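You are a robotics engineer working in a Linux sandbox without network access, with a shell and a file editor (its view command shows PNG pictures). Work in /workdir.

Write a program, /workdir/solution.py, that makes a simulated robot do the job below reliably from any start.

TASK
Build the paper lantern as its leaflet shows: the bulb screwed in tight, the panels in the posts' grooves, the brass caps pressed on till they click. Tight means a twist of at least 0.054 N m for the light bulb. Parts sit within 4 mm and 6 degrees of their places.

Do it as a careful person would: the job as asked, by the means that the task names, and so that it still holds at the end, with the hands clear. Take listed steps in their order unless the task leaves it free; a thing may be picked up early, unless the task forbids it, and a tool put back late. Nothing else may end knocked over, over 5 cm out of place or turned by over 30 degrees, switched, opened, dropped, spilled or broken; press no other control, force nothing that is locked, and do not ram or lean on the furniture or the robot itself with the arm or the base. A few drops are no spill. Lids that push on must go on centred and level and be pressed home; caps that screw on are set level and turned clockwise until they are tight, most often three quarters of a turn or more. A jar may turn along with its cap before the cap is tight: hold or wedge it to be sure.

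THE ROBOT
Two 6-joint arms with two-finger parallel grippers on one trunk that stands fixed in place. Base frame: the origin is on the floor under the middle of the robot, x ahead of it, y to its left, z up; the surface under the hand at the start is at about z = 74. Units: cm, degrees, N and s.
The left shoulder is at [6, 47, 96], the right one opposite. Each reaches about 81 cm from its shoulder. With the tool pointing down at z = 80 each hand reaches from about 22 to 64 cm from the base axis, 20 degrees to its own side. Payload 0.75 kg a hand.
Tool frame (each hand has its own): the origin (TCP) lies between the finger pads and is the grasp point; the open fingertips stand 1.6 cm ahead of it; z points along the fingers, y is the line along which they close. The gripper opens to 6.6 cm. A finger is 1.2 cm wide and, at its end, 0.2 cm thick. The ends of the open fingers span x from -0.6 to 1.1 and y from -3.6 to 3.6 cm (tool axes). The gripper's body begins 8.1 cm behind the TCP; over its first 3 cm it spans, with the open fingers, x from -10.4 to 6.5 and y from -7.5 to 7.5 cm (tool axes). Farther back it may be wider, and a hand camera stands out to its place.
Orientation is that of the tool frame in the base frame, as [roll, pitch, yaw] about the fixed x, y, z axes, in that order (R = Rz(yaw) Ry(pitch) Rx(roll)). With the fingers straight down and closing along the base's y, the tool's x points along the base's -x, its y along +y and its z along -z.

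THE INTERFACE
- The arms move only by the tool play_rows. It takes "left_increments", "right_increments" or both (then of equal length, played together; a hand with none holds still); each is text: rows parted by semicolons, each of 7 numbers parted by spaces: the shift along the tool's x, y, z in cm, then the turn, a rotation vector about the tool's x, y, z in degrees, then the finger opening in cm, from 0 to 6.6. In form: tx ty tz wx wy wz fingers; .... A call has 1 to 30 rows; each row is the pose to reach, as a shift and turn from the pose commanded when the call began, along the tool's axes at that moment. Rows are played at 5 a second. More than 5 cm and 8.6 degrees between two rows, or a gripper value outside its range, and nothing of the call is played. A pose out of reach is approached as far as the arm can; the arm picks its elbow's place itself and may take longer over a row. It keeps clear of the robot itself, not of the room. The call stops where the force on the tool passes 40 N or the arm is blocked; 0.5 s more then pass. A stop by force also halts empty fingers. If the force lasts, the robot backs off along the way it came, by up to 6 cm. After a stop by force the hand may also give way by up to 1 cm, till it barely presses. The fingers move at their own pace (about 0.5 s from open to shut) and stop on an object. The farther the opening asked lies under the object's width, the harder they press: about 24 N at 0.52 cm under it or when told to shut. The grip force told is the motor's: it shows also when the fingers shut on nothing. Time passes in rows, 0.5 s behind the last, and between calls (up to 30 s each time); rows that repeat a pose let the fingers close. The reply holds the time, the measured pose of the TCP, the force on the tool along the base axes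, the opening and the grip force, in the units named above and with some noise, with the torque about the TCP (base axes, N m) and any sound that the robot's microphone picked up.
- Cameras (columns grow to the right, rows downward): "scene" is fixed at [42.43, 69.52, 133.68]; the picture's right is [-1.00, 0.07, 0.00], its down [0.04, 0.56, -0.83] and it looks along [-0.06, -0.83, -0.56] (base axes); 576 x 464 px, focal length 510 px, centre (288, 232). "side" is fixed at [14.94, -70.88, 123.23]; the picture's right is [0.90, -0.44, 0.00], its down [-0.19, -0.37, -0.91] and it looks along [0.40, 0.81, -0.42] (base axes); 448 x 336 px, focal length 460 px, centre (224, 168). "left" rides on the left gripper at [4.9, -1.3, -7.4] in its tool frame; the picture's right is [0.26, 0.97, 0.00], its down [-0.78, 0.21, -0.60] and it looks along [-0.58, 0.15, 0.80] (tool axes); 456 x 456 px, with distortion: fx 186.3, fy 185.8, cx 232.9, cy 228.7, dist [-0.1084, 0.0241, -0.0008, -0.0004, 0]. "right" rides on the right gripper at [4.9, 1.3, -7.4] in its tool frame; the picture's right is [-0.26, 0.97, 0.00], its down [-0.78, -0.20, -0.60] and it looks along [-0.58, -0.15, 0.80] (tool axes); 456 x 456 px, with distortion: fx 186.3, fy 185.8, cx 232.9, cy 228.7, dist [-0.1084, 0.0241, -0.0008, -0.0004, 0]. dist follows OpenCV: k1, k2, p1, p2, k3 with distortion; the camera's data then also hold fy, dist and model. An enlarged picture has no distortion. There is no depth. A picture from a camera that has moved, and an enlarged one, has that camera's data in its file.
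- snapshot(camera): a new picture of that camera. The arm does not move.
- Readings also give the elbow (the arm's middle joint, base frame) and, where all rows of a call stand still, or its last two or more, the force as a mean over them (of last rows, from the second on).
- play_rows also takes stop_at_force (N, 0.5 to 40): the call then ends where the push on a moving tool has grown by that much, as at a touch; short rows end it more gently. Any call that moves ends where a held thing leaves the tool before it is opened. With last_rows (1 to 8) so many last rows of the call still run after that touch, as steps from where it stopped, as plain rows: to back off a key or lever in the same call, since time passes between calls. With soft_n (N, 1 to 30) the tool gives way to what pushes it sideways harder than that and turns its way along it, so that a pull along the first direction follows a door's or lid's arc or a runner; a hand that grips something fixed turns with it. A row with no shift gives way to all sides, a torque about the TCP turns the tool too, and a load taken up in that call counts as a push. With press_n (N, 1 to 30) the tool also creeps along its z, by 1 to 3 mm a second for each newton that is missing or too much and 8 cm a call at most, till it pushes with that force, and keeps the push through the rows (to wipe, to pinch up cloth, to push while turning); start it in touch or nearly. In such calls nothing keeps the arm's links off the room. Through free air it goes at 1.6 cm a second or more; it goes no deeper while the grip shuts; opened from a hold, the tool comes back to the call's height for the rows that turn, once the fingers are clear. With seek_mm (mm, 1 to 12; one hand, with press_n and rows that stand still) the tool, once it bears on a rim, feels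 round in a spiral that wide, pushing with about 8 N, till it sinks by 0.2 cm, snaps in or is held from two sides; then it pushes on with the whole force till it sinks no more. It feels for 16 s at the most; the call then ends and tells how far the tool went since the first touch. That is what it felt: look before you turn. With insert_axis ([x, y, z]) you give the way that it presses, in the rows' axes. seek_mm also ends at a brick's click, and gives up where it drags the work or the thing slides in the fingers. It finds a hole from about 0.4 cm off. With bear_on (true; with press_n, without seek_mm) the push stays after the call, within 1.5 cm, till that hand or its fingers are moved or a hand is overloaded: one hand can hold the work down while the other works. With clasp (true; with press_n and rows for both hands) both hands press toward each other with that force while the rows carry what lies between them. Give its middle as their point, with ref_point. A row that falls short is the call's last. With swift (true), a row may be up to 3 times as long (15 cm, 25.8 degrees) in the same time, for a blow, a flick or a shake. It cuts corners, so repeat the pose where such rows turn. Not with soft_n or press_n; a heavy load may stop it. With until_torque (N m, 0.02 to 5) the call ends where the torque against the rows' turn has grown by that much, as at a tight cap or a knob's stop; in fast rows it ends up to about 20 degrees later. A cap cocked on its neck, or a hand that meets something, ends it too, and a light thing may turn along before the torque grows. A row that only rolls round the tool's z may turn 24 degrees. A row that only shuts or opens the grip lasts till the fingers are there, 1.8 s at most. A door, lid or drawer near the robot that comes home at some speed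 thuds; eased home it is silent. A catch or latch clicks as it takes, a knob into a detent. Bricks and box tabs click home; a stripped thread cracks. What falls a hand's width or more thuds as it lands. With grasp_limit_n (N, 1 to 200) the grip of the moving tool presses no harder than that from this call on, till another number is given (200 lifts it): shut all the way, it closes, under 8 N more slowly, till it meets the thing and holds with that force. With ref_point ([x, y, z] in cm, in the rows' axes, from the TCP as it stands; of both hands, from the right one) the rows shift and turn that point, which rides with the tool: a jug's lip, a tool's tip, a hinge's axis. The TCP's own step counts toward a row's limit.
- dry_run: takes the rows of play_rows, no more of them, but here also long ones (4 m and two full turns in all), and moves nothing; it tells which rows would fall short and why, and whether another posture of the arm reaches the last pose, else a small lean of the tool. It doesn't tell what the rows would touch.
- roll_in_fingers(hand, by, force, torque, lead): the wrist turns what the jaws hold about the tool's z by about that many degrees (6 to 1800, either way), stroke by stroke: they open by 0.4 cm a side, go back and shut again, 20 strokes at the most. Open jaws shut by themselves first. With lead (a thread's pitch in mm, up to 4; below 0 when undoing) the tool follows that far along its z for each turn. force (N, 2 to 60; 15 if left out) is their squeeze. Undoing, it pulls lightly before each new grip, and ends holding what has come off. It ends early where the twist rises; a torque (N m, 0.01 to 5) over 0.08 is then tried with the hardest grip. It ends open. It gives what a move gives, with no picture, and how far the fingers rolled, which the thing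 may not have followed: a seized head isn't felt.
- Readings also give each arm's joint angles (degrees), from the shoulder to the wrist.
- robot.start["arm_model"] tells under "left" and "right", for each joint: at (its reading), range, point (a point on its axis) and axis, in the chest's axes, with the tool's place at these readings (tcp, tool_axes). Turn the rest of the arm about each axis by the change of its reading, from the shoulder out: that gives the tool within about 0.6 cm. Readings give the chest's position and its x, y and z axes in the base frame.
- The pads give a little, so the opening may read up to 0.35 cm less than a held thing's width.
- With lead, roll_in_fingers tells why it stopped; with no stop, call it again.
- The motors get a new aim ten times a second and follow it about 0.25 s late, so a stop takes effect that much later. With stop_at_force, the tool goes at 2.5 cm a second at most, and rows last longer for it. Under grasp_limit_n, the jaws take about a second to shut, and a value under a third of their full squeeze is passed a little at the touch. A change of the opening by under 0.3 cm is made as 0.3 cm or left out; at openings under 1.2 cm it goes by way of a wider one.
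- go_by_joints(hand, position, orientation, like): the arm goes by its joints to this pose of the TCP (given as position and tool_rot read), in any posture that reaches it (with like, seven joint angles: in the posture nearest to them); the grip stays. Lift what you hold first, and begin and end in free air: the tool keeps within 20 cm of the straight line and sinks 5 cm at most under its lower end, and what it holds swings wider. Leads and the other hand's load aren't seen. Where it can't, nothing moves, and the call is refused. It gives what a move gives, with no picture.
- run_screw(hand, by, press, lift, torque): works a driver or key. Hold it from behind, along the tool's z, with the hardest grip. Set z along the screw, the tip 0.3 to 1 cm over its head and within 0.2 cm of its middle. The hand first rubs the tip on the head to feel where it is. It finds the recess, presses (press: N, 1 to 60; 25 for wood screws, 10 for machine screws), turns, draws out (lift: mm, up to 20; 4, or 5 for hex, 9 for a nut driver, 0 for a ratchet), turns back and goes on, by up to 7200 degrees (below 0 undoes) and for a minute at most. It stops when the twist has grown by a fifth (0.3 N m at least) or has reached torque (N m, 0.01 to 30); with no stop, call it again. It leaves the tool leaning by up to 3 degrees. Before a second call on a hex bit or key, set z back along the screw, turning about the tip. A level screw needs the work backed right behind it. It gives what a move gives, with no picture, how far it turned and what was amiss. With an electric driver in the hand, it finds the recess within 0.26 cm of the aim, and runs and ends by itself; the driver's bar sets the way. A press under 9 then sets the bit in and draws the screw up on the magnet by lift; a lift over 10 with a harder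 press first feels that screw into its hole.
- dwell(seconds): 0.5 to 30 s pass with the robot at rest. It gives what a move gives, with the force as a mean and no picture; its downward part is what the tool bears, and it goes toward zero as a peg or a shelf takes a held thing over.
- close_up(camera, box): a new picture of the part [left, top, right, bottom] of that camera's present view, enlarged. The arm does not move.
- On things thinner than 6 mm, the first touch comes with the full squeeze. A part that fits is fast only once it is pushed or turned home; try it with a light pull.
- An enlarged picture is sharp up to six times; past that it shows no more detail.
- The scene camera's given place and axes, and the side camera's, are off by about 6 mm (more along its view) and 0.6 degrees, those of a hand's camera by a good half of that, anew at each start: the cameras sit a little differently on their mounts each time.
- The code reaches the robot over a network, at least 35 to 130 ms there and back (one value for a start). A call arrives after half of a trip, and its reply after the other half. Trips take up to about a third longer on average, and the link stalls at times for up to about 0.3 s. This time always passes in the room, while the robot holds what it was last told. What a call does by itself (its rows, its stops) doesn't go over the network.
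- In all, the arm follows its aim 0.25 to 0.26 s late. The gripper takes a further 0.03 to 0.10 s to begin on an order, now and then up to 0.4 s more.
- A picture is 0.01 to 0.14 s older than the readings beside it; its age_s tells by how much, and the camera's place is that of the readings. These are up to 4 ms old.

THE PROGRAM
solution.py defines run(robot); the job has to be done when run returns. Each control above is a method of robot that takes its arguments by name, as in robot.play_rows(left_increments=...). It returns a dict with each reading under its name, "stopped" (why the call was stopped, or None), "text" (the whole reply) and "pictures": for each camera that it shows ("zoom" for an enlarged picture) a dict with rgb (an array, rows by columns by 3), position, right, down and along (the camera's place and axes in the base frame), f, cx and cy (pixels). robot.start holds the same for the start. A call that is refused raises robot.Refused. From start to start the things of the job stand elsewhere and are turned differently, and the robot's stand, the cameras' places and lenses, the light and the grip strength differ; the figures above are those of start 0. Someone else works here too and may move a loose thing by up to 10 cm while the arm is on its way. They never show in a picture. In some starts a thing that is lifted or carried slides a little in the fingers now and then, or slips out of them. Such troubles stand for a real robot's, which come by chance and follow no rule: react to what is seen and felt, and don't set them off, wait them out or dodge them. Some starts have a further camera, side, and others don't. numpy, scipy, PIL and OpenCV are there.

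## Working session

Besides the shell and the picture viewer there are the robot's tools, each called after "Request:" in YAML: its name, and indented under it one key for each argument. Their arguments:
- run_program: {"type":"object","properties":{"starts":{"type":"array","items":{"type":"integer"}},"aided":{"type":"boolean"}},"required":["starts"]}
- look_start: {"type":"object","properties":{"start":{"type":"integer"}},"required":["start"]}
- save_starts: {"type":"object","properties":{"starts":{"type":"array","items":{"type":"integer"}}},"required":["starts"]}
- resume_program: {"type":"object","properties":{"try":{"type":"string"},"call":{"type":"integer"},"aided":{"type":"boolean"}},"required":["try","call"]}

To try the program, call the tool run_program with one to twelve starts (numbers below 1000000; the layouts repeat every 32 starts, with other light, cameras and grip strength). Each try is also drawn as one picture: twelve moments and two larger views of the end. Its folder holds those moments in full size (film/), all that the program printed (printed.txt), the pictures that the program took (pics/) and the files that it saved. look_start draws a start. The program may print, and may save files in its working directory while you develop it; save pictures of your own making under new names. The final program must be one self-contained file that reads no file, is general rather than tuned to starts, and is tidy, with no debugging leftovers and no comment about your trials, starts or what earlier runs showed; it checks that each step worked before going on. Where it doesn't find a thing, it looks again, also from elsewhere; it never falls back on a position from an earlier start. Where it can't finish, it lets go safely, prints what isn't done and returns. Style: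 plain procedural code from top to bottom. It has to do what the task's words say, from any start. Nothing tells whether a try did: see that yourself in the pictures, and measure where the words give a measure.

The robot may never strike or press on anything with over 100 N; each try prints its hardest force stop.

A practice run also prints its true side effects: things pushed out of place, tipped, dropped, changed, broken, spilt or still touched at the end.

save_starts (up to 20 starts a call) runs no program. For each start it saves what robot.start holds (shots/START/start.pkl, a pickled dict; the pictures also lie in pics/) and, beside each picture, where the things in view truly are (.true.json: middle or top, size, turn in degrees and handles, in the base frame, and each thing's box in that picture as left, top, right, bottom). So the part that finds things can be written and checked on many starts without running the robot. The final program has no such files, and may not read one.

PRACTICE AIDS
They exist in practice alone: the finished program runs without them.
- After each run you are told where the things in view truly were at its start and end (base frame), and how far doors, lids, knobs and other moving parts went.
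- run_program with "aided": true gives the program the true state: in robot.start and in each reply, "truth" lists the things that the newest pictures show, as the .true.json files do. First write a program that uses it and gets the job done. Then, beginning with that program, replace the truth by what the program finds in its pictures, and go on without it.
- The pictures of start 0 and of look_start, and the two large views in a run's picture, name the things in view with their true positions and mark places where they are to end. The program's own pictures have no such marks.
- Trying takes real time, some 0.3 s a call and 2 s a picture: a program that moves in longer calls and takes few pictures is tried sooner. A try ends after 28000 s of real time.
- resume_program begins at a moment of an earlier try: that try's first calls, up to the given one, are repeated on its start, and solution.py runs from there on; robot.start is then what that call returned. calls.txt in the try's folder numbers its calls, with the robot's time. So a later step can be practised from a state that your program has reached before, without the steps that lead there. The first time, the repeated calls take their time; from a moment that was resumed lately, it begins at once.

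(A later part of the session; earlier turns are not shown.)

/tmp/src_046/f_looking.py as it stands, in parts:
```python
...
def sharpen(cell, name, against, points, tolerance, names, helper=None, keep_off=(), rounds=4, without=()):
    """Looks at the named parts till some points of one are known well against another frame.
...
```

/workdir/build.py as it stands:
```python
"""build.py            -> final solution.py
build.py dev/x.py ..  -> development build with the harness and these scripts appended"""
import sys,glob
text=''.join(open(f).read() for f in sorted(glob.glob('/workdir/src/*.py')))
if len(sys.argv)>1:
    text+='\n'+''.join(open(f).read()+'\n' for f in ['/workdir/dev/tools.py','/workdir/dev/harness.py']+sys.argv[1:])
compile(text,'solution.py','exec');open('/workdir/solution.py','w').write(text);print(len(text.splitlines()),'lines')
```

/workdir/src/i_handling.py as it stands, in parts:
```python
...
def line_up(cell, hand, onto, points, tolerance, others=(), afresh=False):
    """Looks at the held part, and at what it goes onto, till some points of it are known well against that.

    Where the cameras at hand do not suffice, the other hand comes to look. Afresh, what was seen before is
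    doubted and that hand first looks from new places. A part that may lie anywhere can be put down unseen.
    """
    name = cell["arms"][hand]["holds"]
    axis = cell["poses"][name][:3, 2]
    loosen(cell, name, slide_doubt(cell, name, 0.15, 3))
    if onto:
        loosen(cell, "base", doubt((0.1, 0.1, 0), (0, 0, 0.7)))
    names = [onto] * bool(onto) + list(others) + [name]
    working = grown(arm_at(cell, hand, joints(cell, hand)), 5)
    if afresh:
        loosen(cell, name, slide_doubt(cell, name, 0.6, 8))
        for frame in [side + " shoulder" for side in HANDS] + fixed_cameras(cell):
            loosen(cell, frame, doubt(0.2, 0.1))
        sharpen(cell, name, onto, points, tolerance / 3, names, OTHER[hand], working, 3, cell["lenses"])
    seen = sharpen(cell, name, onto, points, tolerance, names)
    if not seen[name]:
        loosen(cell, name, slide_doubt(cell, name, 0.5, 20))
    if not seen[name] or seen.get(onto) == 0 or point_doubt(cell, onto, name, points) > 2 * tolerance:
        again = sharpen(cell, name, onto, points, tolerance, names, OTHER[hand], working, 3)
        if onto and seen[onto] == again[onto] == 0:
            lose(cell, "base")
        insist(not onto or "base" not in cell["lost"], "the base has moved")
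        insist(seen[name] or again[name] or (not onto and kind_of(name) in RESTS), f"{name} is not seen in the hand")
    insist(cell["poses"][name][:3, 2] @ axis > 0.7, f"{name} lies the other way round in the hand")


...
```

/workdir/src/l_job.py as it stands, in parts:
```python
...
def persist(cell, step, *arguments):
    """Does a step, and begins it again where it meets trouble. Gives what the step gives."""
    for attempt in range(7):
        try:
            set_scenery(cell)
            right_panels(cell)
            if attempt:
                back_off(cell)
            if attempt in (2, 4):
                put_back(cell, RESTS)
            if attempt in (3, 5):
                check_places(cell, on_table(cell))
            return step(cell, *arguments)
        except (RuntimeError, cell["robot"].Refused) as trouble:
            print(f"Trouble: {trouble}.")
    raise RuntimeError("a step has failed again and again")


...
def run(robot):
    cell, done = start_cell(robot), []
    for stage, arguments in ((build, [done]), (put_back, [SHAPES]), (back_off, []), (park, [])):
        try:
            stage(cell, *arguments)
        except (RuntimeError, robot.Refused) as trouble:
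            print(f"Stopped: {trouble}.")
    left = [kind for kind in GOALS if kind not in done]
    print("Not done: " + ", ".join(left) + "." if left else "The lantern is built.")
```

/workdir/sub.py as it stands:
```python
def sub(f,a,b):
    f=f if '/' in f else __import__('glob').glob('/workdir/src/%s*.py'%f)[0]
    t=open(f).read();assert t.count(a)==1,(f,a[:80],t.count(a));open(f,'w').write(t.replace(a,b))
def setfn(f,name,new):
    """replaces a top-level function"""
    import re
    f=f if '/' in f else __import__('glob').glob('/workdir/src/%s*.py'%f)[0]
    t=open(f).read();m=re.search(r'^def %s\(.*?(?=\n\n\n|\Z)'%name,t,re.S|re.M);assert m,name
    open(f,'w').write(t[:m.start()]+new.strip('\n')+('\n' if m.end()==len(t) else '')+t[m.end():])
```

View /tmp/m.png

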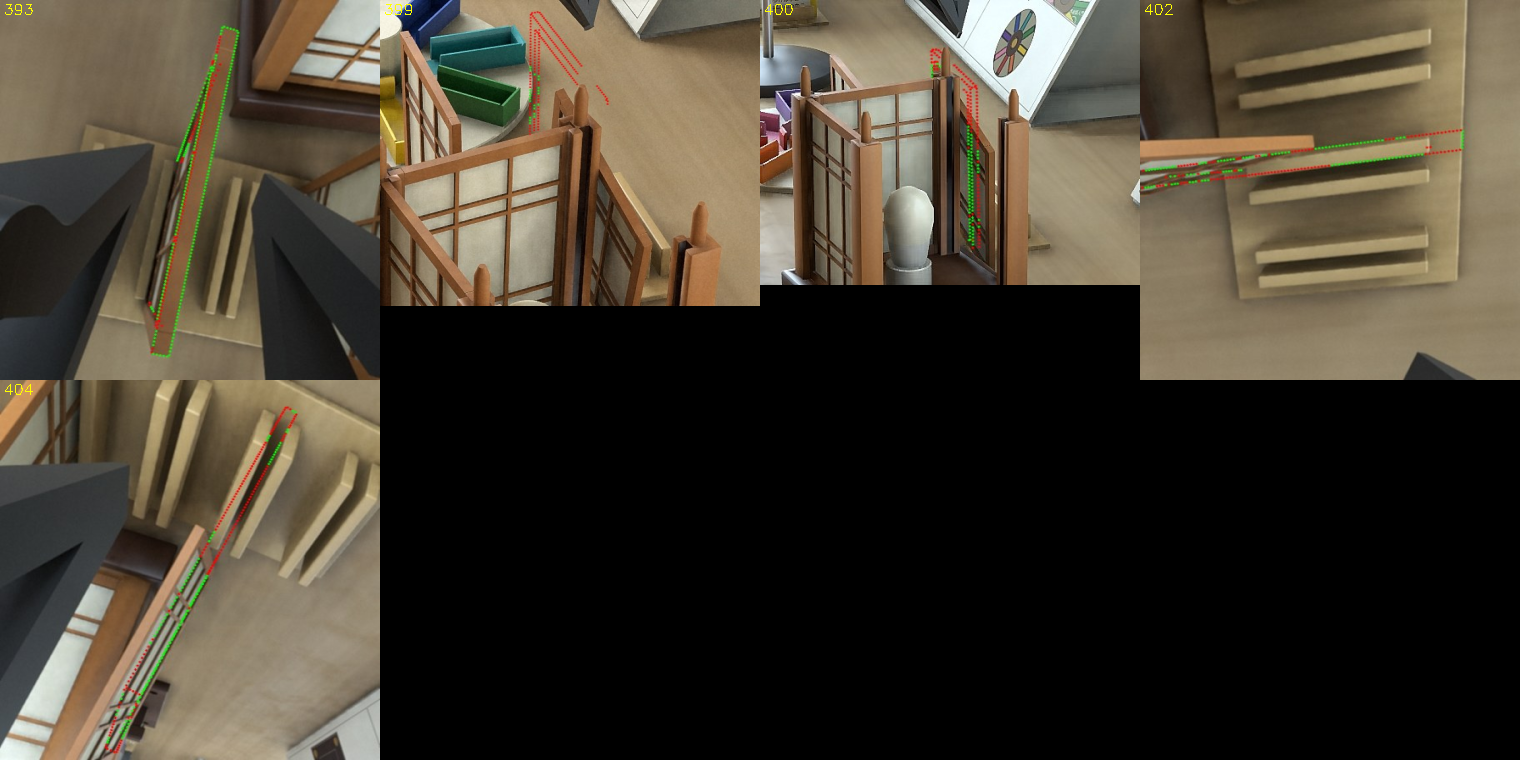

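```bash
cd /workdir; cat > /tmp/e.py <<'E'
from sub import *
sub('i_','''    seen = sharpen(cell, name, onto, points, tolerance, names)
    if not seen[name]:
''','''    seen = sharpen(cell, name, onto, points, tolerance, names)
    if onto and not seen[name]:
        seen.update(sharpen(cell, name, hand, points, tolerance, [name], rounds=2))
    if not seen[name]:
''')
sub('l_','''        except (RuntimeError, cell["robot"].Refused) as trouble:''','''        except (RuntimeError, ValueError, cell["robot"].Refused) as trouble:''')
sub('l_','''        except (RuntimeError, robot.Refused) as trouble:''','''        except (RuntimeError, ValueError, LookupError, robot.Refused) as trouble:''')
E
PYTHONPATH=/workdir python3 /tmp/e.py
python3 build.py dev/s_full.py; rm -rf runs/0[0-3]*/views runs/0[0-3]*/pics; du -sh runs
```

```text
3205 lines
10G	runs
```

Request:
run_program:
  starts: [122,123,128,129,130,131,132,133,134,135,136,137]

```text
start 122: the program ran to its end; ended at 1240 s after 677 calls; force stops 1, the hardest at 46 N; side effects: none; picture: runs/047_start122/film.png
truly, at the start (base frame, cm): lantern base middle [50.2, 2.0, 76.4], turned 8.0 degrees; lantern post middle [30.5, 23.3, 82.8], turned -90.0 degrees; lantern post middle [30.5, 18.1, 82.8], turned 90.0 degrees; lantern post middle [30.5, 12.9, 82.8], turned 0.0 degrees; lantern post middle [30.5, 7.7, 82.8], turned -90.0 degrees; paper panel middle [42.3, 20.0, 81.1], turned -90.0 degrees; paper panel middle [46.7, 20.0, 81.1], turned -90.0 degrees; paper panel middle [50.3, 20.0, 81.1], turned -90.0 degrees; paper panel middle [54.7, 20.0, 81.1], turned -90.0 degrees; lantern top frame middle [48.4, -17.3, 76.3], turned -93.0 degrees; light bulb middle [35.5, -2.7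, 75.5], turned 71.0 degrees; brass post cap middle [38.0, -11.7, 74.8], turned 9.0 degrees; brass post cap middle [36.6, 10.0, 74.8], turned -119.0 degrees; brass post cap middle [63.5, 10.8, 74.8], turned 92.0 degrees; brass post cap middle [37.2, -22.2, 74.8], turned -53.0 degrees; yellow valve middle [31.6, -29.2, 78.2], turned -90.0 degrees
truly, at the end (base frame, cm): lantern base middle [29.6, -7.2, 76.4], turned 0.0 degrees; lantern post middle [24.1, -1.8, 83.6], turned -90.0 degrees; lantern post middle [24.2, -12.7, 83.6], turned 0.0 degrees; lantern post middle [35.0, -12.7, 83.6], turned 90.0 degrees; lantern post middle [35.0, -1.8, 83.6], turned -180.0 degrees; paper panel middle [29.6, -12.7, 83.5], turned -180.0 degrees; paper panel middle [29.5, -1.8, 83.5], turned -180.0 degrees; paper panel middle [24.2, -7.3, 83.5], turned 90.0 degrees; paper panel middle [35.0, -7.2, 83.5], turned -90.0 degrees; lantern top frame middle [29.6, -7.3, 92.6], turned 90.0 degrees; light bulb middle [29.6, -7.2, 80.7], turned 93.0 degrees; brass post cap middle [35.0, -12.7, 92.7], turned -74.0 degrees; brass post cap middle [35.0, -1.8, 92.7], turned 60.0 degrees; brass post cap middle [24.1, -1.8, 92.7], turned -78.0 degrees; brass post cap middle [24.2, -12.7, 92.7], turned 162.0 degrees; tube shield middle [31.6, -34.7, 78.3], turned 90.0 degrees
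Trouble: cap 4 is no longer in the hand.
Trouble: cap 1 is no longer in the hand.
The lantern is built.

start 123: the program ran to its end; ended at 1064 s after 585 calls; force stops 0; side effects: none; picture: runs/047_start123/film.png
truly, at the start (base frame, cm): lantern base middle [49.7, 2.8, 76.4], turned 33.0 degrees; lantern post middle [30.5, 23.3, 82.8], turned -90.0 degrees; lantern post middle [30.5, 18.1, 82.8], turned 90.0 degrees; lantern post middle [30.5, 12.9, 82.8], turned 0.0 degrees; lantern post middle [30.5, 7.7, 82.8], turned -90.0 degrees; paper panel middle [42.3, 20.0, 81.1], turned -90.0 degrees; paper panel middle [46.7, 20.0, 81.1], turned -90.0 degrees; paper panel middle [50.3, 20.0, 81.1], turned -90.0 degrees; paper panel middle [54.7, 20.0, 81.1], turned -90.0 degrees; lantern top frame middle [49.2, -16.7, 76.3], turned 74.0 degrees; light bulb middle [35.2, -0.6, 75.5], turned -73.0 degrees; brass post cap middle [26.7, -8.5, 74.8], turned 174.0 degrees; brass post cap middle [35.7, 11.7, 74.8], turned -160.0 degrees; brass post cap middle [36.5, 23.5, 74.8], turned -16.0 degrees; brass post cap middle [37.6, -11.5, 74.8], turned -51.0 degrees; yellow valve middle [31.6, -29.3, 78.2], turned -90.0 degrees
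truly, at the end (base frame, cm): lantern base middle [46.4, 6.4, 76.4], turned -1.0 degrees; lantern post middle [40.9, 1.0, 83.6], turned -1.0 degrees; lantern post middle [51.7, 0.9, 83.6], turned 90.0 degrees; lantern post middle [51.8, 11.7, 83.6], turned 179.0 degrees; lantern post middle [41.1, 11.8, 83.6], turned -91.0 degrees; paper panel middle [46.4, 0.9, 83.5], turned 0.0 degrees; paper panel middle [46.5, 11.8, 83.5], turned -1.0 degrees; paper panel middle [51.8, 6.3, 83.5], turned -91.0 degrees; paper panel middle [40.9, 6.4, 83.5], turned -91.0 degrees; lantern top frame middle [46.3, 6.4, 92.6], turned 89.0 degrees; light bulb middle [46.4, 6.4, 80.7], turned -111.0 degrees; brass post cap middle [40.9, 1.0, 92.7], turned -51.0 degrees; brass post cap middle [41.1, 11.8, 92.7], turned 167.0 degrees; brass post cap middle [51.8, 11.7, 92.7], turned 72.0 degrees; brass post cap middle [51.7, 0.9, 92.7], turned -105.0 degrees; tube shield middle [31.6, -34.8, 78.3], turned 90.0 degrees
The lantern is built.

start 128: the program ran to its end; ended at 1122 s after 628 calls; force stops 0; side effects: none; picture: runs/047_start128/film.png
truly, at the start (base frame, cm): lantern base middle [49.4, 0.5, 76.4], turned 94.0 degrees; lantern post middle [35.5, 23.3, 82.8], turned -90.0 degrees; lantern post middle [35.5, 18.1, 82.8], turned 90.0 degrees; lantern post middle [35.5, 12.9, 82.8], turned 0.0 degrees; lantern post middle [35.5, 7.7, 82.8], turned -90.0 degrees; paper panel middle [47.3, 20.0, 81.1], turned -90.0 degrees; paper panel middle [51.7, 20.0, 81.1], turned -90.0 degrees; paper panel middle [55.3, 20.0, 81.1], turned -90.0 degrees; paper panel middle [59.7, 20.0, 81.1], turned -90.0 degrees; lantern top frame middle [54.3,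 -17.5, 76.3], turned -88.0 degrees; light bulb middle [41.3, -21.4, 75.5], turned 72.0 degrees; brass post cap middle [32.6, 1.3, 74.8], turned -7.0 degrees; brass post cap middle [42.9, 22.5, 74.8], turned 21.0 degrees; brass post cap middle [29.8, -8.8, 74.8], turned 36.0 degrees; brass post cap middle [62.2, -6.9, 74.8], turned -163.0 degrees; carousel platter middle [49.5, 41.5, 76.3], turned -90.0 degrees
truly, at the end (base frame, cm): lantern base middle [45.3, 5.7, 76.4], turned 88.0 degrees; lantern post middle [50.9, 11.0, 83.6], turned 178.0 degrees; lantern post middle [50.5, 0.2, 83.6], turned 88.0 degrees; lantern post middle [39.7, 0.5, 83.6], turned -2.0 degrees; lantern post middle [40.1, 11.3, 83.6], turned -92.0 degrees; paper panel middle [45.2, 0.3, 83.5], turned -2.0 degrees; paper panel middle [39.9, 5.9, 83.5], turned -92.0 degrees; paper panel middle [45.5, 11.2, 83.5], turned -2.0 degrees; paper panel middle [50.7, 5.5, 83.5], turned -92.0 degrees; lantern top frame middle [45.2, 5.8, 92.6], turned -92.0 degrees; light bulb middle [45.3, 5.7, 80.7], turned -92.0 degrees; brass post cap middle [50.9, 11.0, 92.7], turned -157.0 degrees; brass post cap middle [40.1, 11.3, 92.7], turned 105.0 degrees; brass post cap middle [39.6, 0.5, 92.7], turned 177.0 degrees; brass post cap middle [50.5, 0.2, 92.7], turned -90.0 degrees; tube shield middle [36.6, -34.7, 78.3], turned 90.0 degrees
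Trouble: cap 3 is not where it was.
The lantern is built.

start 129: the program ran to its end; ended at 1232 s after 700 calls; force stops 0; side effects: none; picture: runs/047_start129/film.png
truly, at the start (base frame, cm): lantern base middle [54.1, -18.1, 76.4], turned -177.0 degrees; lantern post middle [35.5, 3.3, 82.8], turned -90.0 degrees; lantern post middle [35.5, -1.9, 82.8], turned 90.0 degrees; lantern post middle [35.5, -7.1, 82.8], turned 0.0 degrees; lantern post middle [35.5, -12.3, 82.8], turned -90.0 degrees; paper panel middle [47.3, 0.0, 81.1], turned -90.0 degrees; paper panel middle [51.7, 0.0, 81.1], turned -90.0 degrees; paper panel middle [55.3, 0.0, 81.1], turned -90.0 degrees; paper panel middle [59.7, 0.0, 81.1], turned -90.0 degrees; lantern top frame middle [55.1, -36.9, 76.3], turned -112.0 degrees; light bulb middle [31.8, -36.8, 75.5], turned 71.0 degrees; brass post cap middle [43.0, -27.9, 74.8], turned -53.0 degrees; brass post cap middle [41.8, 6.1, 74.8], turned 105.0 degrees; brass post cap middle [38.3, -30.0, 74.8], turned -10.0 degrees; brass post cap middle [37.3, -18.5, 74.8], turned -93.0 degrees; white valve middle [42.2, -49.3, 78.2], turned -90.0 degrees
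truly, at the end (base frame, cm): lantern base middle [45.2, -17.2, 76.4], turned 180.0 degrees; lantern post middle [39.8, -22.6, 83.6], turned 0.0 degrees; lantern post middle [50.6, -11.8, 83.6], turned 180.0 degrees; lantern post middle [50.6, -22.6, 83.6], turned 90.0 degrees; lantern post middle [39.8, -11.7, 83.6], turned -90.0 degrees; paper panel middle [45.2, -11.8, 83.5], turned -180.0 degrees; paper panel middle [50.6, -17.2, 83.5], turned -91.0 degrees; paper panel middle [45.2, -22.6, 83.5], turned 180.0 degrees; paper panel middle [39.8, -17.1, 83.5], turned -90.0 degrees; lantern top frame middle [45.2, -17.2, 92.6], turned -90.0 degrees; light bulb middle [45.2, -17.2, 80.7], turned -66.0 degrees; brass post cap middle [39.8, -22.6, 92.7], turned -159.0 degrees; brass post cap middle [39.8, -11.7, 92.7], turned -153.0 degrees; brass post cap middle [50.6, -22.6, 92.7], turned -113.0 degrees; brass post cap middle [50.6, -11.8, 92.7], turned -19.0 degrees
Trouble: cap 4 lies the other way round in the hand.
Trouble: cap 3 is not where it was.
The lantern is built.

start 130: the program ran to its end; ended at 836 s after 502 calls; force stops 0; side effects: none; picture: runs/047_start130/film.png
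truly, at the start (base frame, cm): lantern base middle [49.7, 3.8, 76.4], turned 143.0 degrees; lantern post middle [35.5, 23.3, 82.8], turned -90.0 degrees; lantern post middle [35.5, 18.1, 82.8], turned 90.0 degrees; lantern post middle [35.5, 12.9, 82.8], turned 0.0 degrees; lantern post middle [35.5, 7.7, 82.8], turned -90.0 degrees; paper panel middle [47.3, 20.0, 81.1], turned -90.0 degrees; paper panel middle [51.7, 20.0, 81.1], turned -90.0 degrees; paper panel middle [55.3, 20.0, 81.1], turned -90.0 degrees; paper panel middle [59.7, 20.0, 81.1], turned -90.0 degrees; lantern top frame middle [52.0, -16.2, 76.3], turned -97.0 degrees; light bulb middle [39.2, -13.3, 75.5], turned -69.0 degrees; brass post cap middle [31.2, -12.1, 74.8], turned 54.0 degrees; brass post cap middle [40.0, -20.6, 74.8], turned 67.0 degrees; brass post cap middle [62.8, -3.3, 74.8], turned -24.0 degrees; brass post cap middle [30.6, -4.7, 74.8], turned 25.0 degrees; yellow valve middle [36.6, -29.2, 78.2], turned -90.0 degrees
truly, at the end (base frame, cm): lantern base middle [45.1, 6.6, 76.4], turned 180.0 degrees; lantern post middle [50.6, 12.0, 83.6], turned 180.0 degrees; lantern post middle [50.5, 1.2, 83.6], turned 89.0 degrees; lantern post middle [39.8, 12.0, 83.6], turned -90.0 degrees; lantern post middle [39.7, 1.2, 83.6], turned 0.0 degrees; paper panel middle [45.1, 12.0, 83.5], turned 0.0 degrees; paper panel middle [50.5, 6.7, 83.5], turned -90.0 degrees; paper panel middle [39.7, 6.7, 83.5], turned -90.0 degrees; paper panel middle [45.0, 1.2, 83.5], turned 0.0 degrees; lantern top frame middle [59.0, -13.4, 76.3], turned 130.0 degrees; light bulb middle [45.1, 6.6, 80.7], turned -94.0 degrees; brass post cap middle [31.2, -12.1, 74.8], turned 54.0 degrees;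 brass post cap middle [40.0, -20.6, 74.8], turned 67.0 degrees; brass post cap middle [62.8, -3.3, 74.8], turned -24.0 degrees; brass post cap middle [30.6, -4.7, 74.8], turned 25.0 degrees; tube shield middle [36.6, -34.7, 78.3], turned 90.0 degrees
Trouble: frame is not where it was.
Trouble: frame is out of reach.
Trouble: frame is out of reach.
Trouble: frame is out of reach.
Trouble: frame is out of reach.
Trouble: frame is out of reach.
Trouble: frame is out of reach.
Stopped: a step has failed again and again.
Not done: frame, cap.

start 131: the program ran to its end; ended at 1122 s after 660 calls; force stops 0; side effects: none; picture: runs/047_start131/film.png
truly, at the start (base frame, cm): lantern base middle [53.0, -2.2, 76.4], turned 19.0 degrees; lantern post middle [30.5, 18.3, 82.8], turned -90.0 degrees; lantern post middle [30.5, 13.1, 82.8], turned 90.0 degrees; lantern post middle [30.5, 7.9, 82.8], turned 0.0 degrees; lantern post middle [30.5, 2.7, 82.8], turned -90.0 degrees; paper panel middle [42.3, 15.0, 81.1], turned -90.0 degrees; paper panel middle [46.7, 15.0, 81.1], turned -90.0 degrees; paper panel middle [50.3, 15.0, 81.1], turned -90.0 degrees; paper panel middle [54.7, 15.0, 81.1], turned -90.0 degrees; lantern top frame middle [53.3, -20.4, 76.3], turned -96.0 degrees; light bulb middle [39.3, 2.0, 75.5], turned 54.0 degrees; brass post cap middle [41.7, -17.3, 74.8], turned 153.0 degrees; brass post cap middle [36.2, -12.8, 74.8], turned -29.0 degrees; brass post cap middle [40.9, -9.5, 74.8], turned 121.0 degrees; brass post cap middle [39.1, -27.0, 74.8], turned 0.0 degrees; white valve middle [37.2, -34.3, 78.2], turned -90.0 degrees
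truly, at the end (base frame, cm): lantern base middle [40.5, 1.5, 76.4], turned 0.0 degrees; lantern post middle [35.1, -3.9, 83.6], turned 0.0 degrees; lantern post middle [45.9, 6.9, 83.6], turned 180.0 degrees; lantern post middle [45.9, -3.9, 83.6], turned 90.0 degrees; lantern post middle [35.1, 7.0, 83.6], turned -90.0 degrees; paper panel middle [40.5, -3.9, 83.5], turned 0.0 degrees; paper panel middle [35.1, 1.5, 83.5], turned -90.0 degrees; paper panel middle [40.5, 6.9, 83.5], turned 0.0 degrees; paper panel middle [45.9, 1.5, 83.5], turned -90.0 degrees; lantern top frame middle [40.5, 1.5, 92.6], turned -91.0 degrees; light bulb middle [40.5, 1.5, 80.7], turned -80.0 degrees; brass post cap middle [45.9, -3.9, 92.7], turned -103.0 degrees; brass post cap middle [35.1, 7.0, 92.7], turned 179.0 degrees; brass post cap middle [45.9, 6.9, 92.7], turned -90.0 degrees; brass post cap middle [35.1, -3.9, 92.7], turned 152.0 degrees; yellow valve middle [31.6, -34.3, 78.2], turned -90.0 degrees
The lantern is built.

start 132: the program ran to its end; ended at 1217 s after 695 calls; force stops 0; side effects: none; picture: runs/047_start132/film.png
truly, at the start (base frame, cm): lantern base middle [47.7, 3.8, 76.4], turned -102.0 degrees; lantern post middle [35.5, 23.3, 82.8], turned -90.0 degrees; lantern post middle [35.5, 18.1, 82.8], turned 90.0 degrees; lantern post middle [35.5, 12.9, 82.8], turned 0.0 degrees; lantern post middle [35.5, 7.7, 82.8], turned -90.0 degrees; paper panel middle [47.3, 20.0, 81.1], turned -90.0 degrees; paper panel middle [51.7, 20.0, 81.1], turned -90.0 degrees; paper panel middle [55.3, 20.0, 81.1], turned -90.0 degrees; paper panel middle [59.7, 20.0, 81.1], turned -90.0 degrees; lantern top frame middle [48.7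, -15.7, 76.3], turned -4.0 degrees; light bulb middle [60.3, 6.6, 75.5], turned -100.0 degrees; brass post cap middle [42.1, 23.9, 74.8], turned 54.0 degrees; brass post cap middle [32.2, -0.8, 74.8], turned 5.0 degrees; brass post cap middle [30.7, 3.2, 74.8], turned 84.0 degrees; brass post cap middle [34.1, -11.6, 74.8], turned 112.0 degrees; yellow valve middle [36.6, -29.3, 78.2], turned -90.0 degrees
truly, at the end (base frame, cm): lantern base middle [45.2, 5.7, 76.4], turned -91.0 degrees; lantern post middle [50.7, 11.0, 83.6], turned 179.0 degrees; lantern post middle [50.5, 0.2, 83.6], turned 89.0 degrees; lantern post middle [39.7, 0.4, 83.6], turned -1.0 degrees; lantern post middle [39.9, 11.1, 83.6], turned -91.0 degrees; paper panel middle [45.3, 11.1, 83.5], turned -1.0 degrees; paper panel middle [39.8, 5.8, 83.5], turned -91.0 degrees; paper panel middle [50.6, 5.6, 83.5], turned -91.0 degrees; paper panel middle [45.1, 0.3, 83.5], turned -1.0 degrees; lantern top frame middle [45.2, 5.7, 92.6], turned 89.0 degrees; light bulb middle [45.2, 5.7, 80.7], turned -100.0 degrees; brass post cap middle [50.7, 11.0, 92.7], turned 77.0 degrees; brass post cap middle [39.7, 0.4, 92.7], turned -76.0 degrees; brass post cap middle [39.9, 11.1, 92.7], turned 60.0 degrees; brass post cap middle [50.5, 0.2, 92.7], turned -108.0 degrees; tube shield middle [36.6, -34.8, 78.3], turned 90.0 degrees
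Trouble: cap 4 is no longer in the hand.
The lantern is built.

start 133: the program ran to its end; ended at 578 s after 326 calls; force stops 0; side effects: none; picture: runs/047_start133/film.png
truly, at the start (base frame, cm): lantern base middle [47.5, 8.6, 76.4], turned 99.0 degrees; lantern post middle [35.5, 28.3, 82.8], turned -90.0 degrees; lantern post middle [35.5, 23.1, 82.8], turned 90.0 degrees; lantern post middle [35.5, 17.9, 82.8], turned 0.0 degrees; lantern post middle [35.5, 12.7, 82.8], turned -90.0 degrees; paper panel middle [47.3, 25.0, 81.1], turned -90.0 degrees; paper panel middle [51.7, 25.0, 81.1], turned -90.0 degrees; paper panel middle [55.3, 25.0, 81.1], turned -90.0 degrees; paper panel middle [59.7, 25.0, 81.1], turned -90.0 degrees; lantern top frame middle [50.4, -13.2, 76.3], turned -177.0 degrees; light bulb middle [61.4, -4.5, 75.5], turned -105.0 degrees; brass post cap middle [67.2, 8.1, 74.8], turned 142.0 degrees; brass post cap middle [33.9, -4.3, 74.8], turned 4.0 degrees; brass post cap middle [29.9, 25.1, 74.8], turned 36.0 degrees; brass post cap middle [43.3, 20.2, 74.8], turned 136.0 degrees; yellow valve middle [36.6, -24.3, 78.2], turned -90.0 degrees
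truly, at the end (base frame, cm): lantern base middle [47.4, 8.7, 76.4], turned 99.0 degrees; lantern post middle [43.6, 2.1, 77.6], turned 86.0 degrees; lantern post middle [40.0, 19.3, 75.9], turned 176.0 degrees; lantern post middle [35.5, 17.9, 82.8], turned 0.0 degrees; lantern post middle [53.6, 4.1, 83.6], turned 99.0 degrees; paper panel middle [47.3, 25.0, 81.1], turned -90.0 degrees; paper panel middle [51.7, 25.0, 81.1], turned -90.0 degrees; paper panel middle [55.3, 25.0, 81.1], turned -90.0 degrees; paper panel middle [59.7, 25.0, 81.1], turned -90.0 degrees; lantern top frame middle [50.4, -13.2, 76.3], turned -177.0 degrees; light bulb middle [47.4, 8.7, 80.7], turned -103.0 degrees; brass post cap middle [39.4, -8.0, 75.3], turned 149.0 degrees; brass post cap middle [33.9, -4.3, 74.8], turned 4.0 degrees; brass post cap middle [29.9, 25.1, 74.8], turned 36.0 degrees; brass post cap middle [43.3, 20.2, 74.8], turned 136.0 degrees; tube shield middle [36.6, -29.8, 78.3], turned 90.0 degrees
Trouble: post 4 does not get over its place.
Trouble: post 4 does not get over its place.
Trouble: post 4 is not at its seat.
Trouble: post 3 does not get over its place.
Trouble: post 3 does not get over its place.
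Trouble: post 3 does not get over its place.
Trouble: post 3 is no longer in the hand.
Stopped: a step has failed again and again.
Not done: post, panel, frame, cap.

start 134: the program ran to its end; ended at 1184 s after 672 calls; force stops 0; side effects: none; picture: runs/047_start134/film.png
truly, at the start (base frame, cm): lantern base middle [49.7, 3.4, 76.4], turned 61.0 degrees; lantern post middle [35.5, 23.3, 82.8], turned -90.0 degrees; lantern post middle [35.5, 18.1, 82.8], turned 90.0 degrees; lantern post middle [35.5, 12.9, 82.8], turned 0.0 degrees; lantern post middle [35.5, 7.7, 82.8], turned -90.0 degrees; paper panel middle [47.3, 20.0, 81.1], turned -90.0 degrees; paper panel middle [51.7, 20.0, 81.1], turned -90.0 degrees; paper panel middle [55.3, 20.0, 81.1], turned -90.0 degrees; paper panel middle [59.7, 20.0, 81.1], turned -90.0 degrees; lantern top frame middle [53.3, -14.9, 76.3], turned -90.0 degrees; light bulb middle [35.6, -14.0, 75.5], turned -178.0 degrees; brass post cap middle [42.9, -20.8, 74.8], turned -126.0 degrees; brass post cap middle [28.7, 7.8, 74.8], turned -66.0 degrees; brass post cap middle [63.8, -7.1, 74.8], turned 177.0 degrees; brass post cap middle [34.2, -6.2, 74.8], turned 75.0 degrees; yellow valve middle [36.6, -29.2, 78.2], turned -90.0 degrees
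truly, at the end (base frame, cm): lantern base middle [46.0, 6.0, 76.4], turned 89.0 degrees; lantern post middle [51.5, 11.3, 83.6], turned 179.0 degrees; lantern post middle [51.3, 0.5, 83.6], turned 89.0 degrees; lantern post middle [40.5, 0.7, 83.6], turned -1.0 degrees; lantern post middle [40.6, 11.5, 83.6], turned -91.0 degrees; paper panel middle [46.0, 11.4, 83.5], turned -1.0 degrees; paper panel middle [40.5, 6.0, 83.5], turned -91.0 degrees; paper panel middle [51.4, 5.9, 83.5], turned -91.0 degrees; paper panel middle [45.9, 0.6, 83.5], turned -1.0 degrees; lantern top frame middle [45.9, 6.0, 92.6], turned -91.0 degrees; light bulb middle [46.0, 6.0, 80.7], turned -84.0 degrees; brass post cap middle [40.5, 0.7, 92.7], turned 164.0 degrees; brass post cap middle [51.5, 11.3, 92.7], turned 80.0 degrees; brass post cap middle [40.5, 11.5, 92.7], turned -150.0 degrees; brass post cap middle [51.4, 0.5, 92.7], turned -77.0 degrees; tube shield middle [36.6, -34.7, 78.3], turned 90.0 degrees
The lantern is built.

start 135: the program ran to its end; ended at 1124 s after 661 calls; force stops 0; side effects: none; picture: runs/047_start135/film.png
truly, at the start (base frame, cm): lantern base middle [53.5, -0.7, 76.4], turned -102.0 degrees; lantern post middle [30.5, 18.3, 82.8], turned -90.0 degrees; lantern post middle [30.5, 13.1, 82.8], turned 90.0 degrees; lantern post middle [30.5, 7.9, 82.8], turned 0.0 degrees; lantern post middle [30.5, 2.7, 82.8], turned -90.0 degrees; paper panel middle [42.3, 15.0, 81.1], turned -90.0 degrees; paper panel middle [46.7, 15.0, 81.1], turned -90.0 degrees; paper panel middle [50.3, 15.0, 81.1], turned -90.0 degrees; paper panel middle [54.7, 15.0, 81.1], turned -90.0 degrees; lantern top frame middle [53.0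, -18.8, 76.3], turned 165.0 degrees; light bulb middle [38.1, -6.9, 75.5], turned -29.0 degrees; brass post cap middle [26.0, -10.4, 74.8], turned -139.0 degrees; brass post cap middle [39.4, -21.5, 74.8], turned -105.0 degrees; brass post cap middle [54.7, -31.3, 74.8], turned 137.0 degrees; brass post cap middle [36.8, -27.0, 74.8], turned -16.0 degrees; yellow valve middle [31.6, -34.3, 78.2], turned -90.0 degrees
truly, at the end (base frame, cm): lantern base middle [40.3, 1.8, 76.4], turned -92.0 degrees; lantern post middle [34.7, -3.4, 83.6], turned -3.0 degrees; lantern post middle [45.9, 6.9, 83.6], turned 177.0 degrees; lantern post middle [45.5, -3.9, 83.6], turned 88.0 degrees; lantern post middle [35.1, 7.4, 83.6], turned -92.0 degrees; paper panel middle [40.1, -3.6, 83.5], turned -3.0 degrees; paper panel middle [34.9, 2.1, 83.5], turned -92.0 degrees; paper panel middle [40.6, 7.2, 83.5], turned -3.0 degrees; paper panel middle [45.7, 1.5, 83.5], turned -93.0 degrees; lantern top frame middle [40.3, 1.8, 92.6], turned -93.0 degrees; light bulb middle [40.3, 1.8, 80.7], turned -68.0 degrees; brass post cap middle [34.7, -3.4, 92.7], turned -72.0 degrees; brass post cap middle [35.1, 7.4, 92.7], turned 178.0 degrees; brass post cap middle [45.9, 6.9, 92.7], turned -94.0 degrees; brass post cap middle [45.5, -3.9, 92.7], turned -94.0 degrees; yellow valve middle [31.6, -34.3, 78.2], turned -90.0 degrees
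The lantern is built.

start 136: the program ran to its end; ended at 1074 s after 591 calls; force stops 0; side effects: none; picture: runs/047_start136/film.png
truly, at the start (base frame, cm): lantern base middle [53.7, -17.5, 76.4], turned -133.0 degrees; lantern post middle [35.5, 3.3, 82.8], turned -90.0 degrees; lantern post middle [35.5, -1.9, 82.8], turned 90.0 degrees; lantern post middle [35.5, -7.1, 82.8], turned 0.0 degrees; lantern post middle [35.5, -12.3, 82.8], turned -90.0 degrees; paper panel middle [47.3, 0.0, 81.1], turned -90.0 degrees; paper panel middle [51.7, 0.0, 81.1], turned -90.0 degrees; paper panel middle [55.3, 0.0, 81.1], turned -90.0 degrees; paper panel middle [59.7, 0.0, 81.1], turned -90.0 degrees; lantern top frame middle [57.8, -38.6, 76.3], turned -89.0 degrees; light bulb middle [42.1, -38.6, 75.5], turned -156.0 degrees; brass post cap middle [41.7, -0.4, 74.8], turned -117.0 degrees; brass post cap middle [30.1, 7.8, 74.8], turned -2.0 degrees; brass post cap middle [39.6, -19.5, 74.8], turned -23.0 degrees; brass post cap middle [38.3, -31.6, 74.8], turned -142.0 degrees; orange cassette case middle [44.8, 65.2, 79.8], turned -90.0 degrees
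truly, at the end (base frame, cm): lantern base middle [46.9, -22.9, 76.4], turned -166.0 degrees; lantern post middle [42.9, -29.5, 83.6], turned 14.0 degrees; lantern post middle [50.8, -16.3, 83.6], turned -166.0 degrees; lantern post middle [53.4, -26.8, 83.6], turned 104.0 degrees; lantern post middle [40.3, -19.0, 83.6], turned -76.0 degrees; paper panel middle [41.6, -24.2, 83.5], turned 104.0 degrees; paper panel middle [48.1, -28.1, 83.5], turned -166.0 degrees; paper panel middle [45.6, -17.7, 83.5], turned -166.0 degrees; paper panel middle [52.1, -21.5, 83.5], turned -76.0 degrees; lantern top frame middle [46.8, -22.9, 92.6], turned 104.0 degrees; light bulb middle [46.9, -22.9, 80.7], turned -78.0 degrees; brass post cap middle [42.9, -29.5, 92.7], turned -117.0 degrees; brass post cap middle [40.4, -19.0, 92.7], turned 133.0 degrees; brass post cap middle [50.8, -16.3, 92.7], turned 3.0 degrees; brass post cap middle [53.3, -26.7, 92.7], turned -84.0 degrees
Trouble: cap 1 is no longer in the hand.
The lantern is built.

start 137: the program ran to its end; ended at 793 s after 444 calls; force stops 0; side effects: none; picture: runs/047_start137/film.png
truly, at the start (base frame, cm): lantern base middle [56.0, -16.3, 76.4], turned -125.0 degrees; lantern post middle [35.5, 3.3, 82.8], turned -90.0 degrees; lantern post middle [35.5, -1.9, 82.8], turned 90.0 degrees; lantern post middle [35.5, -7.1, 82.8], turned 0.0 degrees; lantern post middle [35.5, -12.3, 82.8], turned -90.0 degrees; paper panel middle [47.3, 0.0, 81.1], turned -90.0 degrees; paper panel middle [51.7, 0.0, 81.1], turned -90.0 degrees; paper panel middle [55.3, 0.0, 81.1], turned -90.0 degrees; paper panel middle [59.7, 0.0, 81.1], turned -90.0 degrees; lantern top frame middle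 [52.6, -35.4, 76.3], turned -96.0 degrees; light bulb middle [38.5, -26.8, 75.5], turned -121.0 degrees; brass post cap middle [41.8, -11.8, 74.8], turned -69.0 degrees; brass post cap middle [42.4, 5.2, 74.8], turned -109.0 degrees; brass post cap middle [34.2, 11.9, 74.8], turned 117.0 degrees; brass post cap middle [42.2, -1.0, 74.8], turned 20.0 degrees; orange cassette case middle [44.8, 65.2, 79.8], turned -90.0 degrees
truly, at the end (base frame, cm): lantern base middle [35.8, -25.5, 76.4], turned -106.0 degrees; lantern post middle [29.1, -29.2, 83.6], turned -16.0 degrees; lantern post middle [39.5, -32.1, 83.6], turned 74.0 degrees; lantern post middle [32.0, -18.8, 83.6], turned -105.0 degrees; lantern post middle [42.4, -21.7, 83.6], turned 164.0 degrees; paper panel middle [30.6, -24.0, 83.5], turned 74.0 degrees; paper panel middle [34.2, -30.6, 83.5], turned 164.0 degrees; paper panel middle [40.9, -27.0, 83.5], turned -105.0 degrees; paper panel middle [59.0, -6.2, 81.1], turned -90.0 degrees; lantern top frame middle [61.7, -38.7, 76.3], turned 150.0 degrees; light bulb middle [35.8, -25.5, 80.7], turned -35.0 degrees; brass post cap middle [41.8, -11.8, 74.8], turned -69.0 degrees; brass post cap middle [42.4, 5.2, 74.8], turned -109.0 degrees; brass post cap middle [34.2, 11.9, 74.8], turned 117.0 degrees; brass post cap middle [42.2, -1.0, 74.8], turned 20.0 degrees
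Trouble: panel 4 is no longer in the hand.
Trouble: panel 4 is not found.
Trouble: panel 4 is not found.
Trouble: panel 4 is not found.
Trouble: panel 4 is not found.
Trouble: panel 4 is not found.
Trouble: panel 4 is not found.
Stopped: a step has failed again and again.
Not done: panel, frame, cap.
```

```bash
cd /workdir && ls && wc -l src/* && cat lg vw && ./lg 047_start130 | grep -v " see " | tail -50 | cut -c1-220
```

```text
__pycache__
build.py
dev
devutil.py
lg
mockall
mockshow
mont.py
pics
runs
shots
solution.py
src
start0
sub.py
vw
   180 src/a_geometry.py
   162 src/b_shapes.py
   231 src/c_edges.py
   188 src/d_estimate.py
   253 src/e_motion.py
   225 src/f_looking.py
   431 src/g_finding.py
   198 src/h_grips.py
   302 src/i_handling.py
   379 src/j_steps.py
   274 src/k_site.py
   182 src/l_job.py
  3005 total
#!/bin/bash
# lg RUN [see] : the log of a run, without the ordinary sightings
for f in /workdir/runs/$1*/log.txt; do echo "== $f"; if [ -n "$2" ]; then cat $f; else awk '!/   see /||/REJECTED|WIDER/' $f; fi | sed 's/np.float64//g' | cut -c1-230; done
#!/usr/bin/env python3
# mv RUN cols size n n n ... : montage of logged views -> /tmp/m.png
import sys,glob,numpy as np,cv2
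from PIL import Image
run,cols,size=sys.argv[1],int(sys.argv[2]),int(sys.argv[3]);ims=[]
for n in sys.argv[4:]:
    raw=n.endswith('r');n=int(n.rstrip('r'))
    if raw:
        import pickle;im=pickle.load(open(glob.glob(f'/workdir/runs/{run}*/views/{n:04d}.pkl')[0],'rb'))[1]['rgb']
    else: im=np.array(Image.open(glob.glob(f'/workdir/runs/{run}*/views/{n:04d}.jpg')[0]))
    s=size/max(im.shape[:2]);im=cv2.resize(im,None,fx=s,fy=s,interpolation=cv2.INTER_AREA if s<1 else cv2.INTER_CUBIC);cv2.putText(im,str(n),(3,14),0,.5,(255,255,0),1);ims.append(im)
h=max(i.shape[0] for i in ims);w=max(i.shape[1] for i in ims);W=np.zeros((h*((len(ims)+cols-1)//cols),w*cols,3),np.uint8)
for k,i in enumerate(ims): W[k//cols*h:k//cols*h+i.shape[0],k%cols*w:k%cols*w+i.shape[1]]=i
Image.fromarray(W).save('/tmp/m.png')
[397 713s]   -> ease_in mm [-0.7  1.7 -1.2] deg [ 0.3  0.1 -0.2] F [0. 0. 0.] read [-9.8  5.  -1.7]
[399 713s]   -> line_up base sd 0.028 mm [ -0.9 -53.  148.9] deg [ 0.2  0.2 -0.1]
[399 713s]   -> in_grooves True [[[10.24, -0.2], [0.44, 0.02]], [[0.09, 0.53], [-0.08, 10.32]]]
[400 715s]   -> ease_in mm [0.1 0.7 0.4] deg [ 0.   0.  -0.1] F [-0. -0. -0.] read [ 1.6 -0.9  2.2]
[401 716s]   -> ease_in mm [ 0.5 -0.3 -0.4] deg [-0.  -0.1  0.4] F [-0. -0. -0.] read [ 1.5 -0.3  3. ]
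[402 718s]   -> ease_in mm [ 1.1 -0.7  0.8] deg [-0.2 -0.   0.3] F [-0. -0. -1.] read [0.9 0.5 5.1]
[402 718s] let_go left panel 2 [50.29  6.7  76.89] yaw 89.9 tilt 0.2 lean -50 az -90
[406 721s]   -> is_seated panel 2 2 True mm [-1.2  0.1  0.4] deg [ -0.3  -0.1 180. ]
[406 721s] CHECKPOINT fit_next 8
[406 721s] ===== fit_next panel
[406 721s] pick_up left panel 4 lean -50 az -92 at [-0.56  0.   12.87] [59.23 20.11 74.46] yaw 89.8 tilt 1.7
[413 730s]   -> line_up None sd 0.235 mm [592.  200.  788.2] deg [ 0.7  1.5 89.7]
[413 730s]   -> pick_up width 0.38
[418 744s]   -> line_up base sd 0.024 mm [-65.1  -3.6 194.6] deg [ 0.7 -0.  79.6]
[419 746s]   -> hover mm [-0.3 -1.2  0.2] deg [-0.2  0.1  0.2]
[420 748s]   -> ease_in mm [ 0.1 -1.2 -0.8] deg [-0.2 -0.  -0. ] F [0. 0. 0.] read [ 0.7 -1.6  3.4]
[422 756s]   -> ease_in mm [ 1.1 -1.  -1.2] deg [ 0.1 -0.3  0.2] F [0. 0. 0.] read [-5.3  9.3 -1.9]
[423 760s]   -> ease_in mm [-0.8 -1.8 -1. ] deg [-0.  0. -0.] F [0. 0. 0.] read [-4.2 10.  -1.9]
[424 766s]   -> ease_in mm [ 0.5 -1.8 -1.5] deg [-0.2 -0.1  0.5] F [0. 0. 0.] read [-5.5 10.9 -2.4]
[426 766s]   -> line_up base sd 0.023 mm [-53.4   0.6 149.5] deg [ 0.1 -0.2 90.5]
[426 766s]   -> in_grooves True [[[0.47, 0.01], [10.26, -0.24]], [[-0.02, 10.38], [0.01, 0.58]]]
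[427 769s]   -> ease_in mm [-0.  -0.6 -0.9] deg [0.  0.2 0. ] F [-0. -0. -0.] read [ 0.5 -0.5  3. ]
[428 770s]   -> ease_in mm [ 0.1 -0.2 -0.1] deg [0.1 0.2 0.1] F [-0. -0. -0.] read [ 0.2 -2.   3.3]
[429 772s]   -> ease_in mm [0.8 0.4 1.4] deg [ 0.2  0.1 -0. ] F [-0. -0. -1.] read [-1.7  5.7  6.8]
[429 772s] let_go left panel 4 [44.68  1.15 76.94] yaw 179.5 tilt 0.3 lean -50 az -1
[432 775s]   -> is_seated panel 4 1 True mm [ 0.1  0.1 -0. ] deg [ 0.6 -0.1  0. ]
[432 775s] CHECKPOINT fit_next 9
[432 775s] ===== fit_next frame
[437 775s] pick_up right frame lean 10 az 82 at [0.3  0.   4.08] [ 51.61 -16.39  74.  ] yaw 82.8 tilt 0.1
[444 788s]   -> line_up None sd 0.090 mm [ 516.3 -163.4  782.5] deg [ 0.3  0.  82.8]
[444 788s]   -> pick_up width 1.30
[444 788s] put_down right [ 52.56 -12.94  74.07] yaw -60.0 tilt 0.0
[448 795s]   -> line_up None sd 0.077 mm [ 526.9 -130.1  788.1] deg [ -0.2   0.4 -59.5]
[449 797s]   -> hover mm [ 1.6 -0.5 -0.1] deg [-0.  -0.1  0.2]
[450 798s]   -> ease_in mm [ 0.  -1.4  0. ] deg [-0.3  0.2  0.2] F [-0. -0. -2.] read [-1.1  0.   8.2]
[450 798s] let_go right frame [ 52.44 -13.01  74.07] yaw -59.8 tilt 0.4 lean 10 az -59
[453 801s] pick_up right frame lean 50 az 120 at [-0.19  0.    4.26] [ 52.36 -13.    74.06] yaw -60.1 tilt 0.1
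[458 810s] lose frame
[458 810s] !! Trouble: frame is not where it was.
[466 816s]   -> is_at frame False
[468 816s]   -> examine right camera frame [ 58.07 -12.95] True [ 58.56 -13.44  74.  ] yaw 129.9 tilt 0.1
[472 816s] !! Trouble: frame is out of reach.
[476 816s] !! Trouble: frame is out of reach.
[484 816s] !! Trouble: frame is out of reach.
[488 816s] !! Trouble: frame is out of reach.
[496 816s] !! Trouble: frame is out of reach.
[500 816s] !! Trouble: frame is out of reach.
[500 816s] !! Stopped: a step has failed again and again.
[502 836s] !! Not done: frame, cap.
[502 836s] END real 977s cpu 96s rss 312
```

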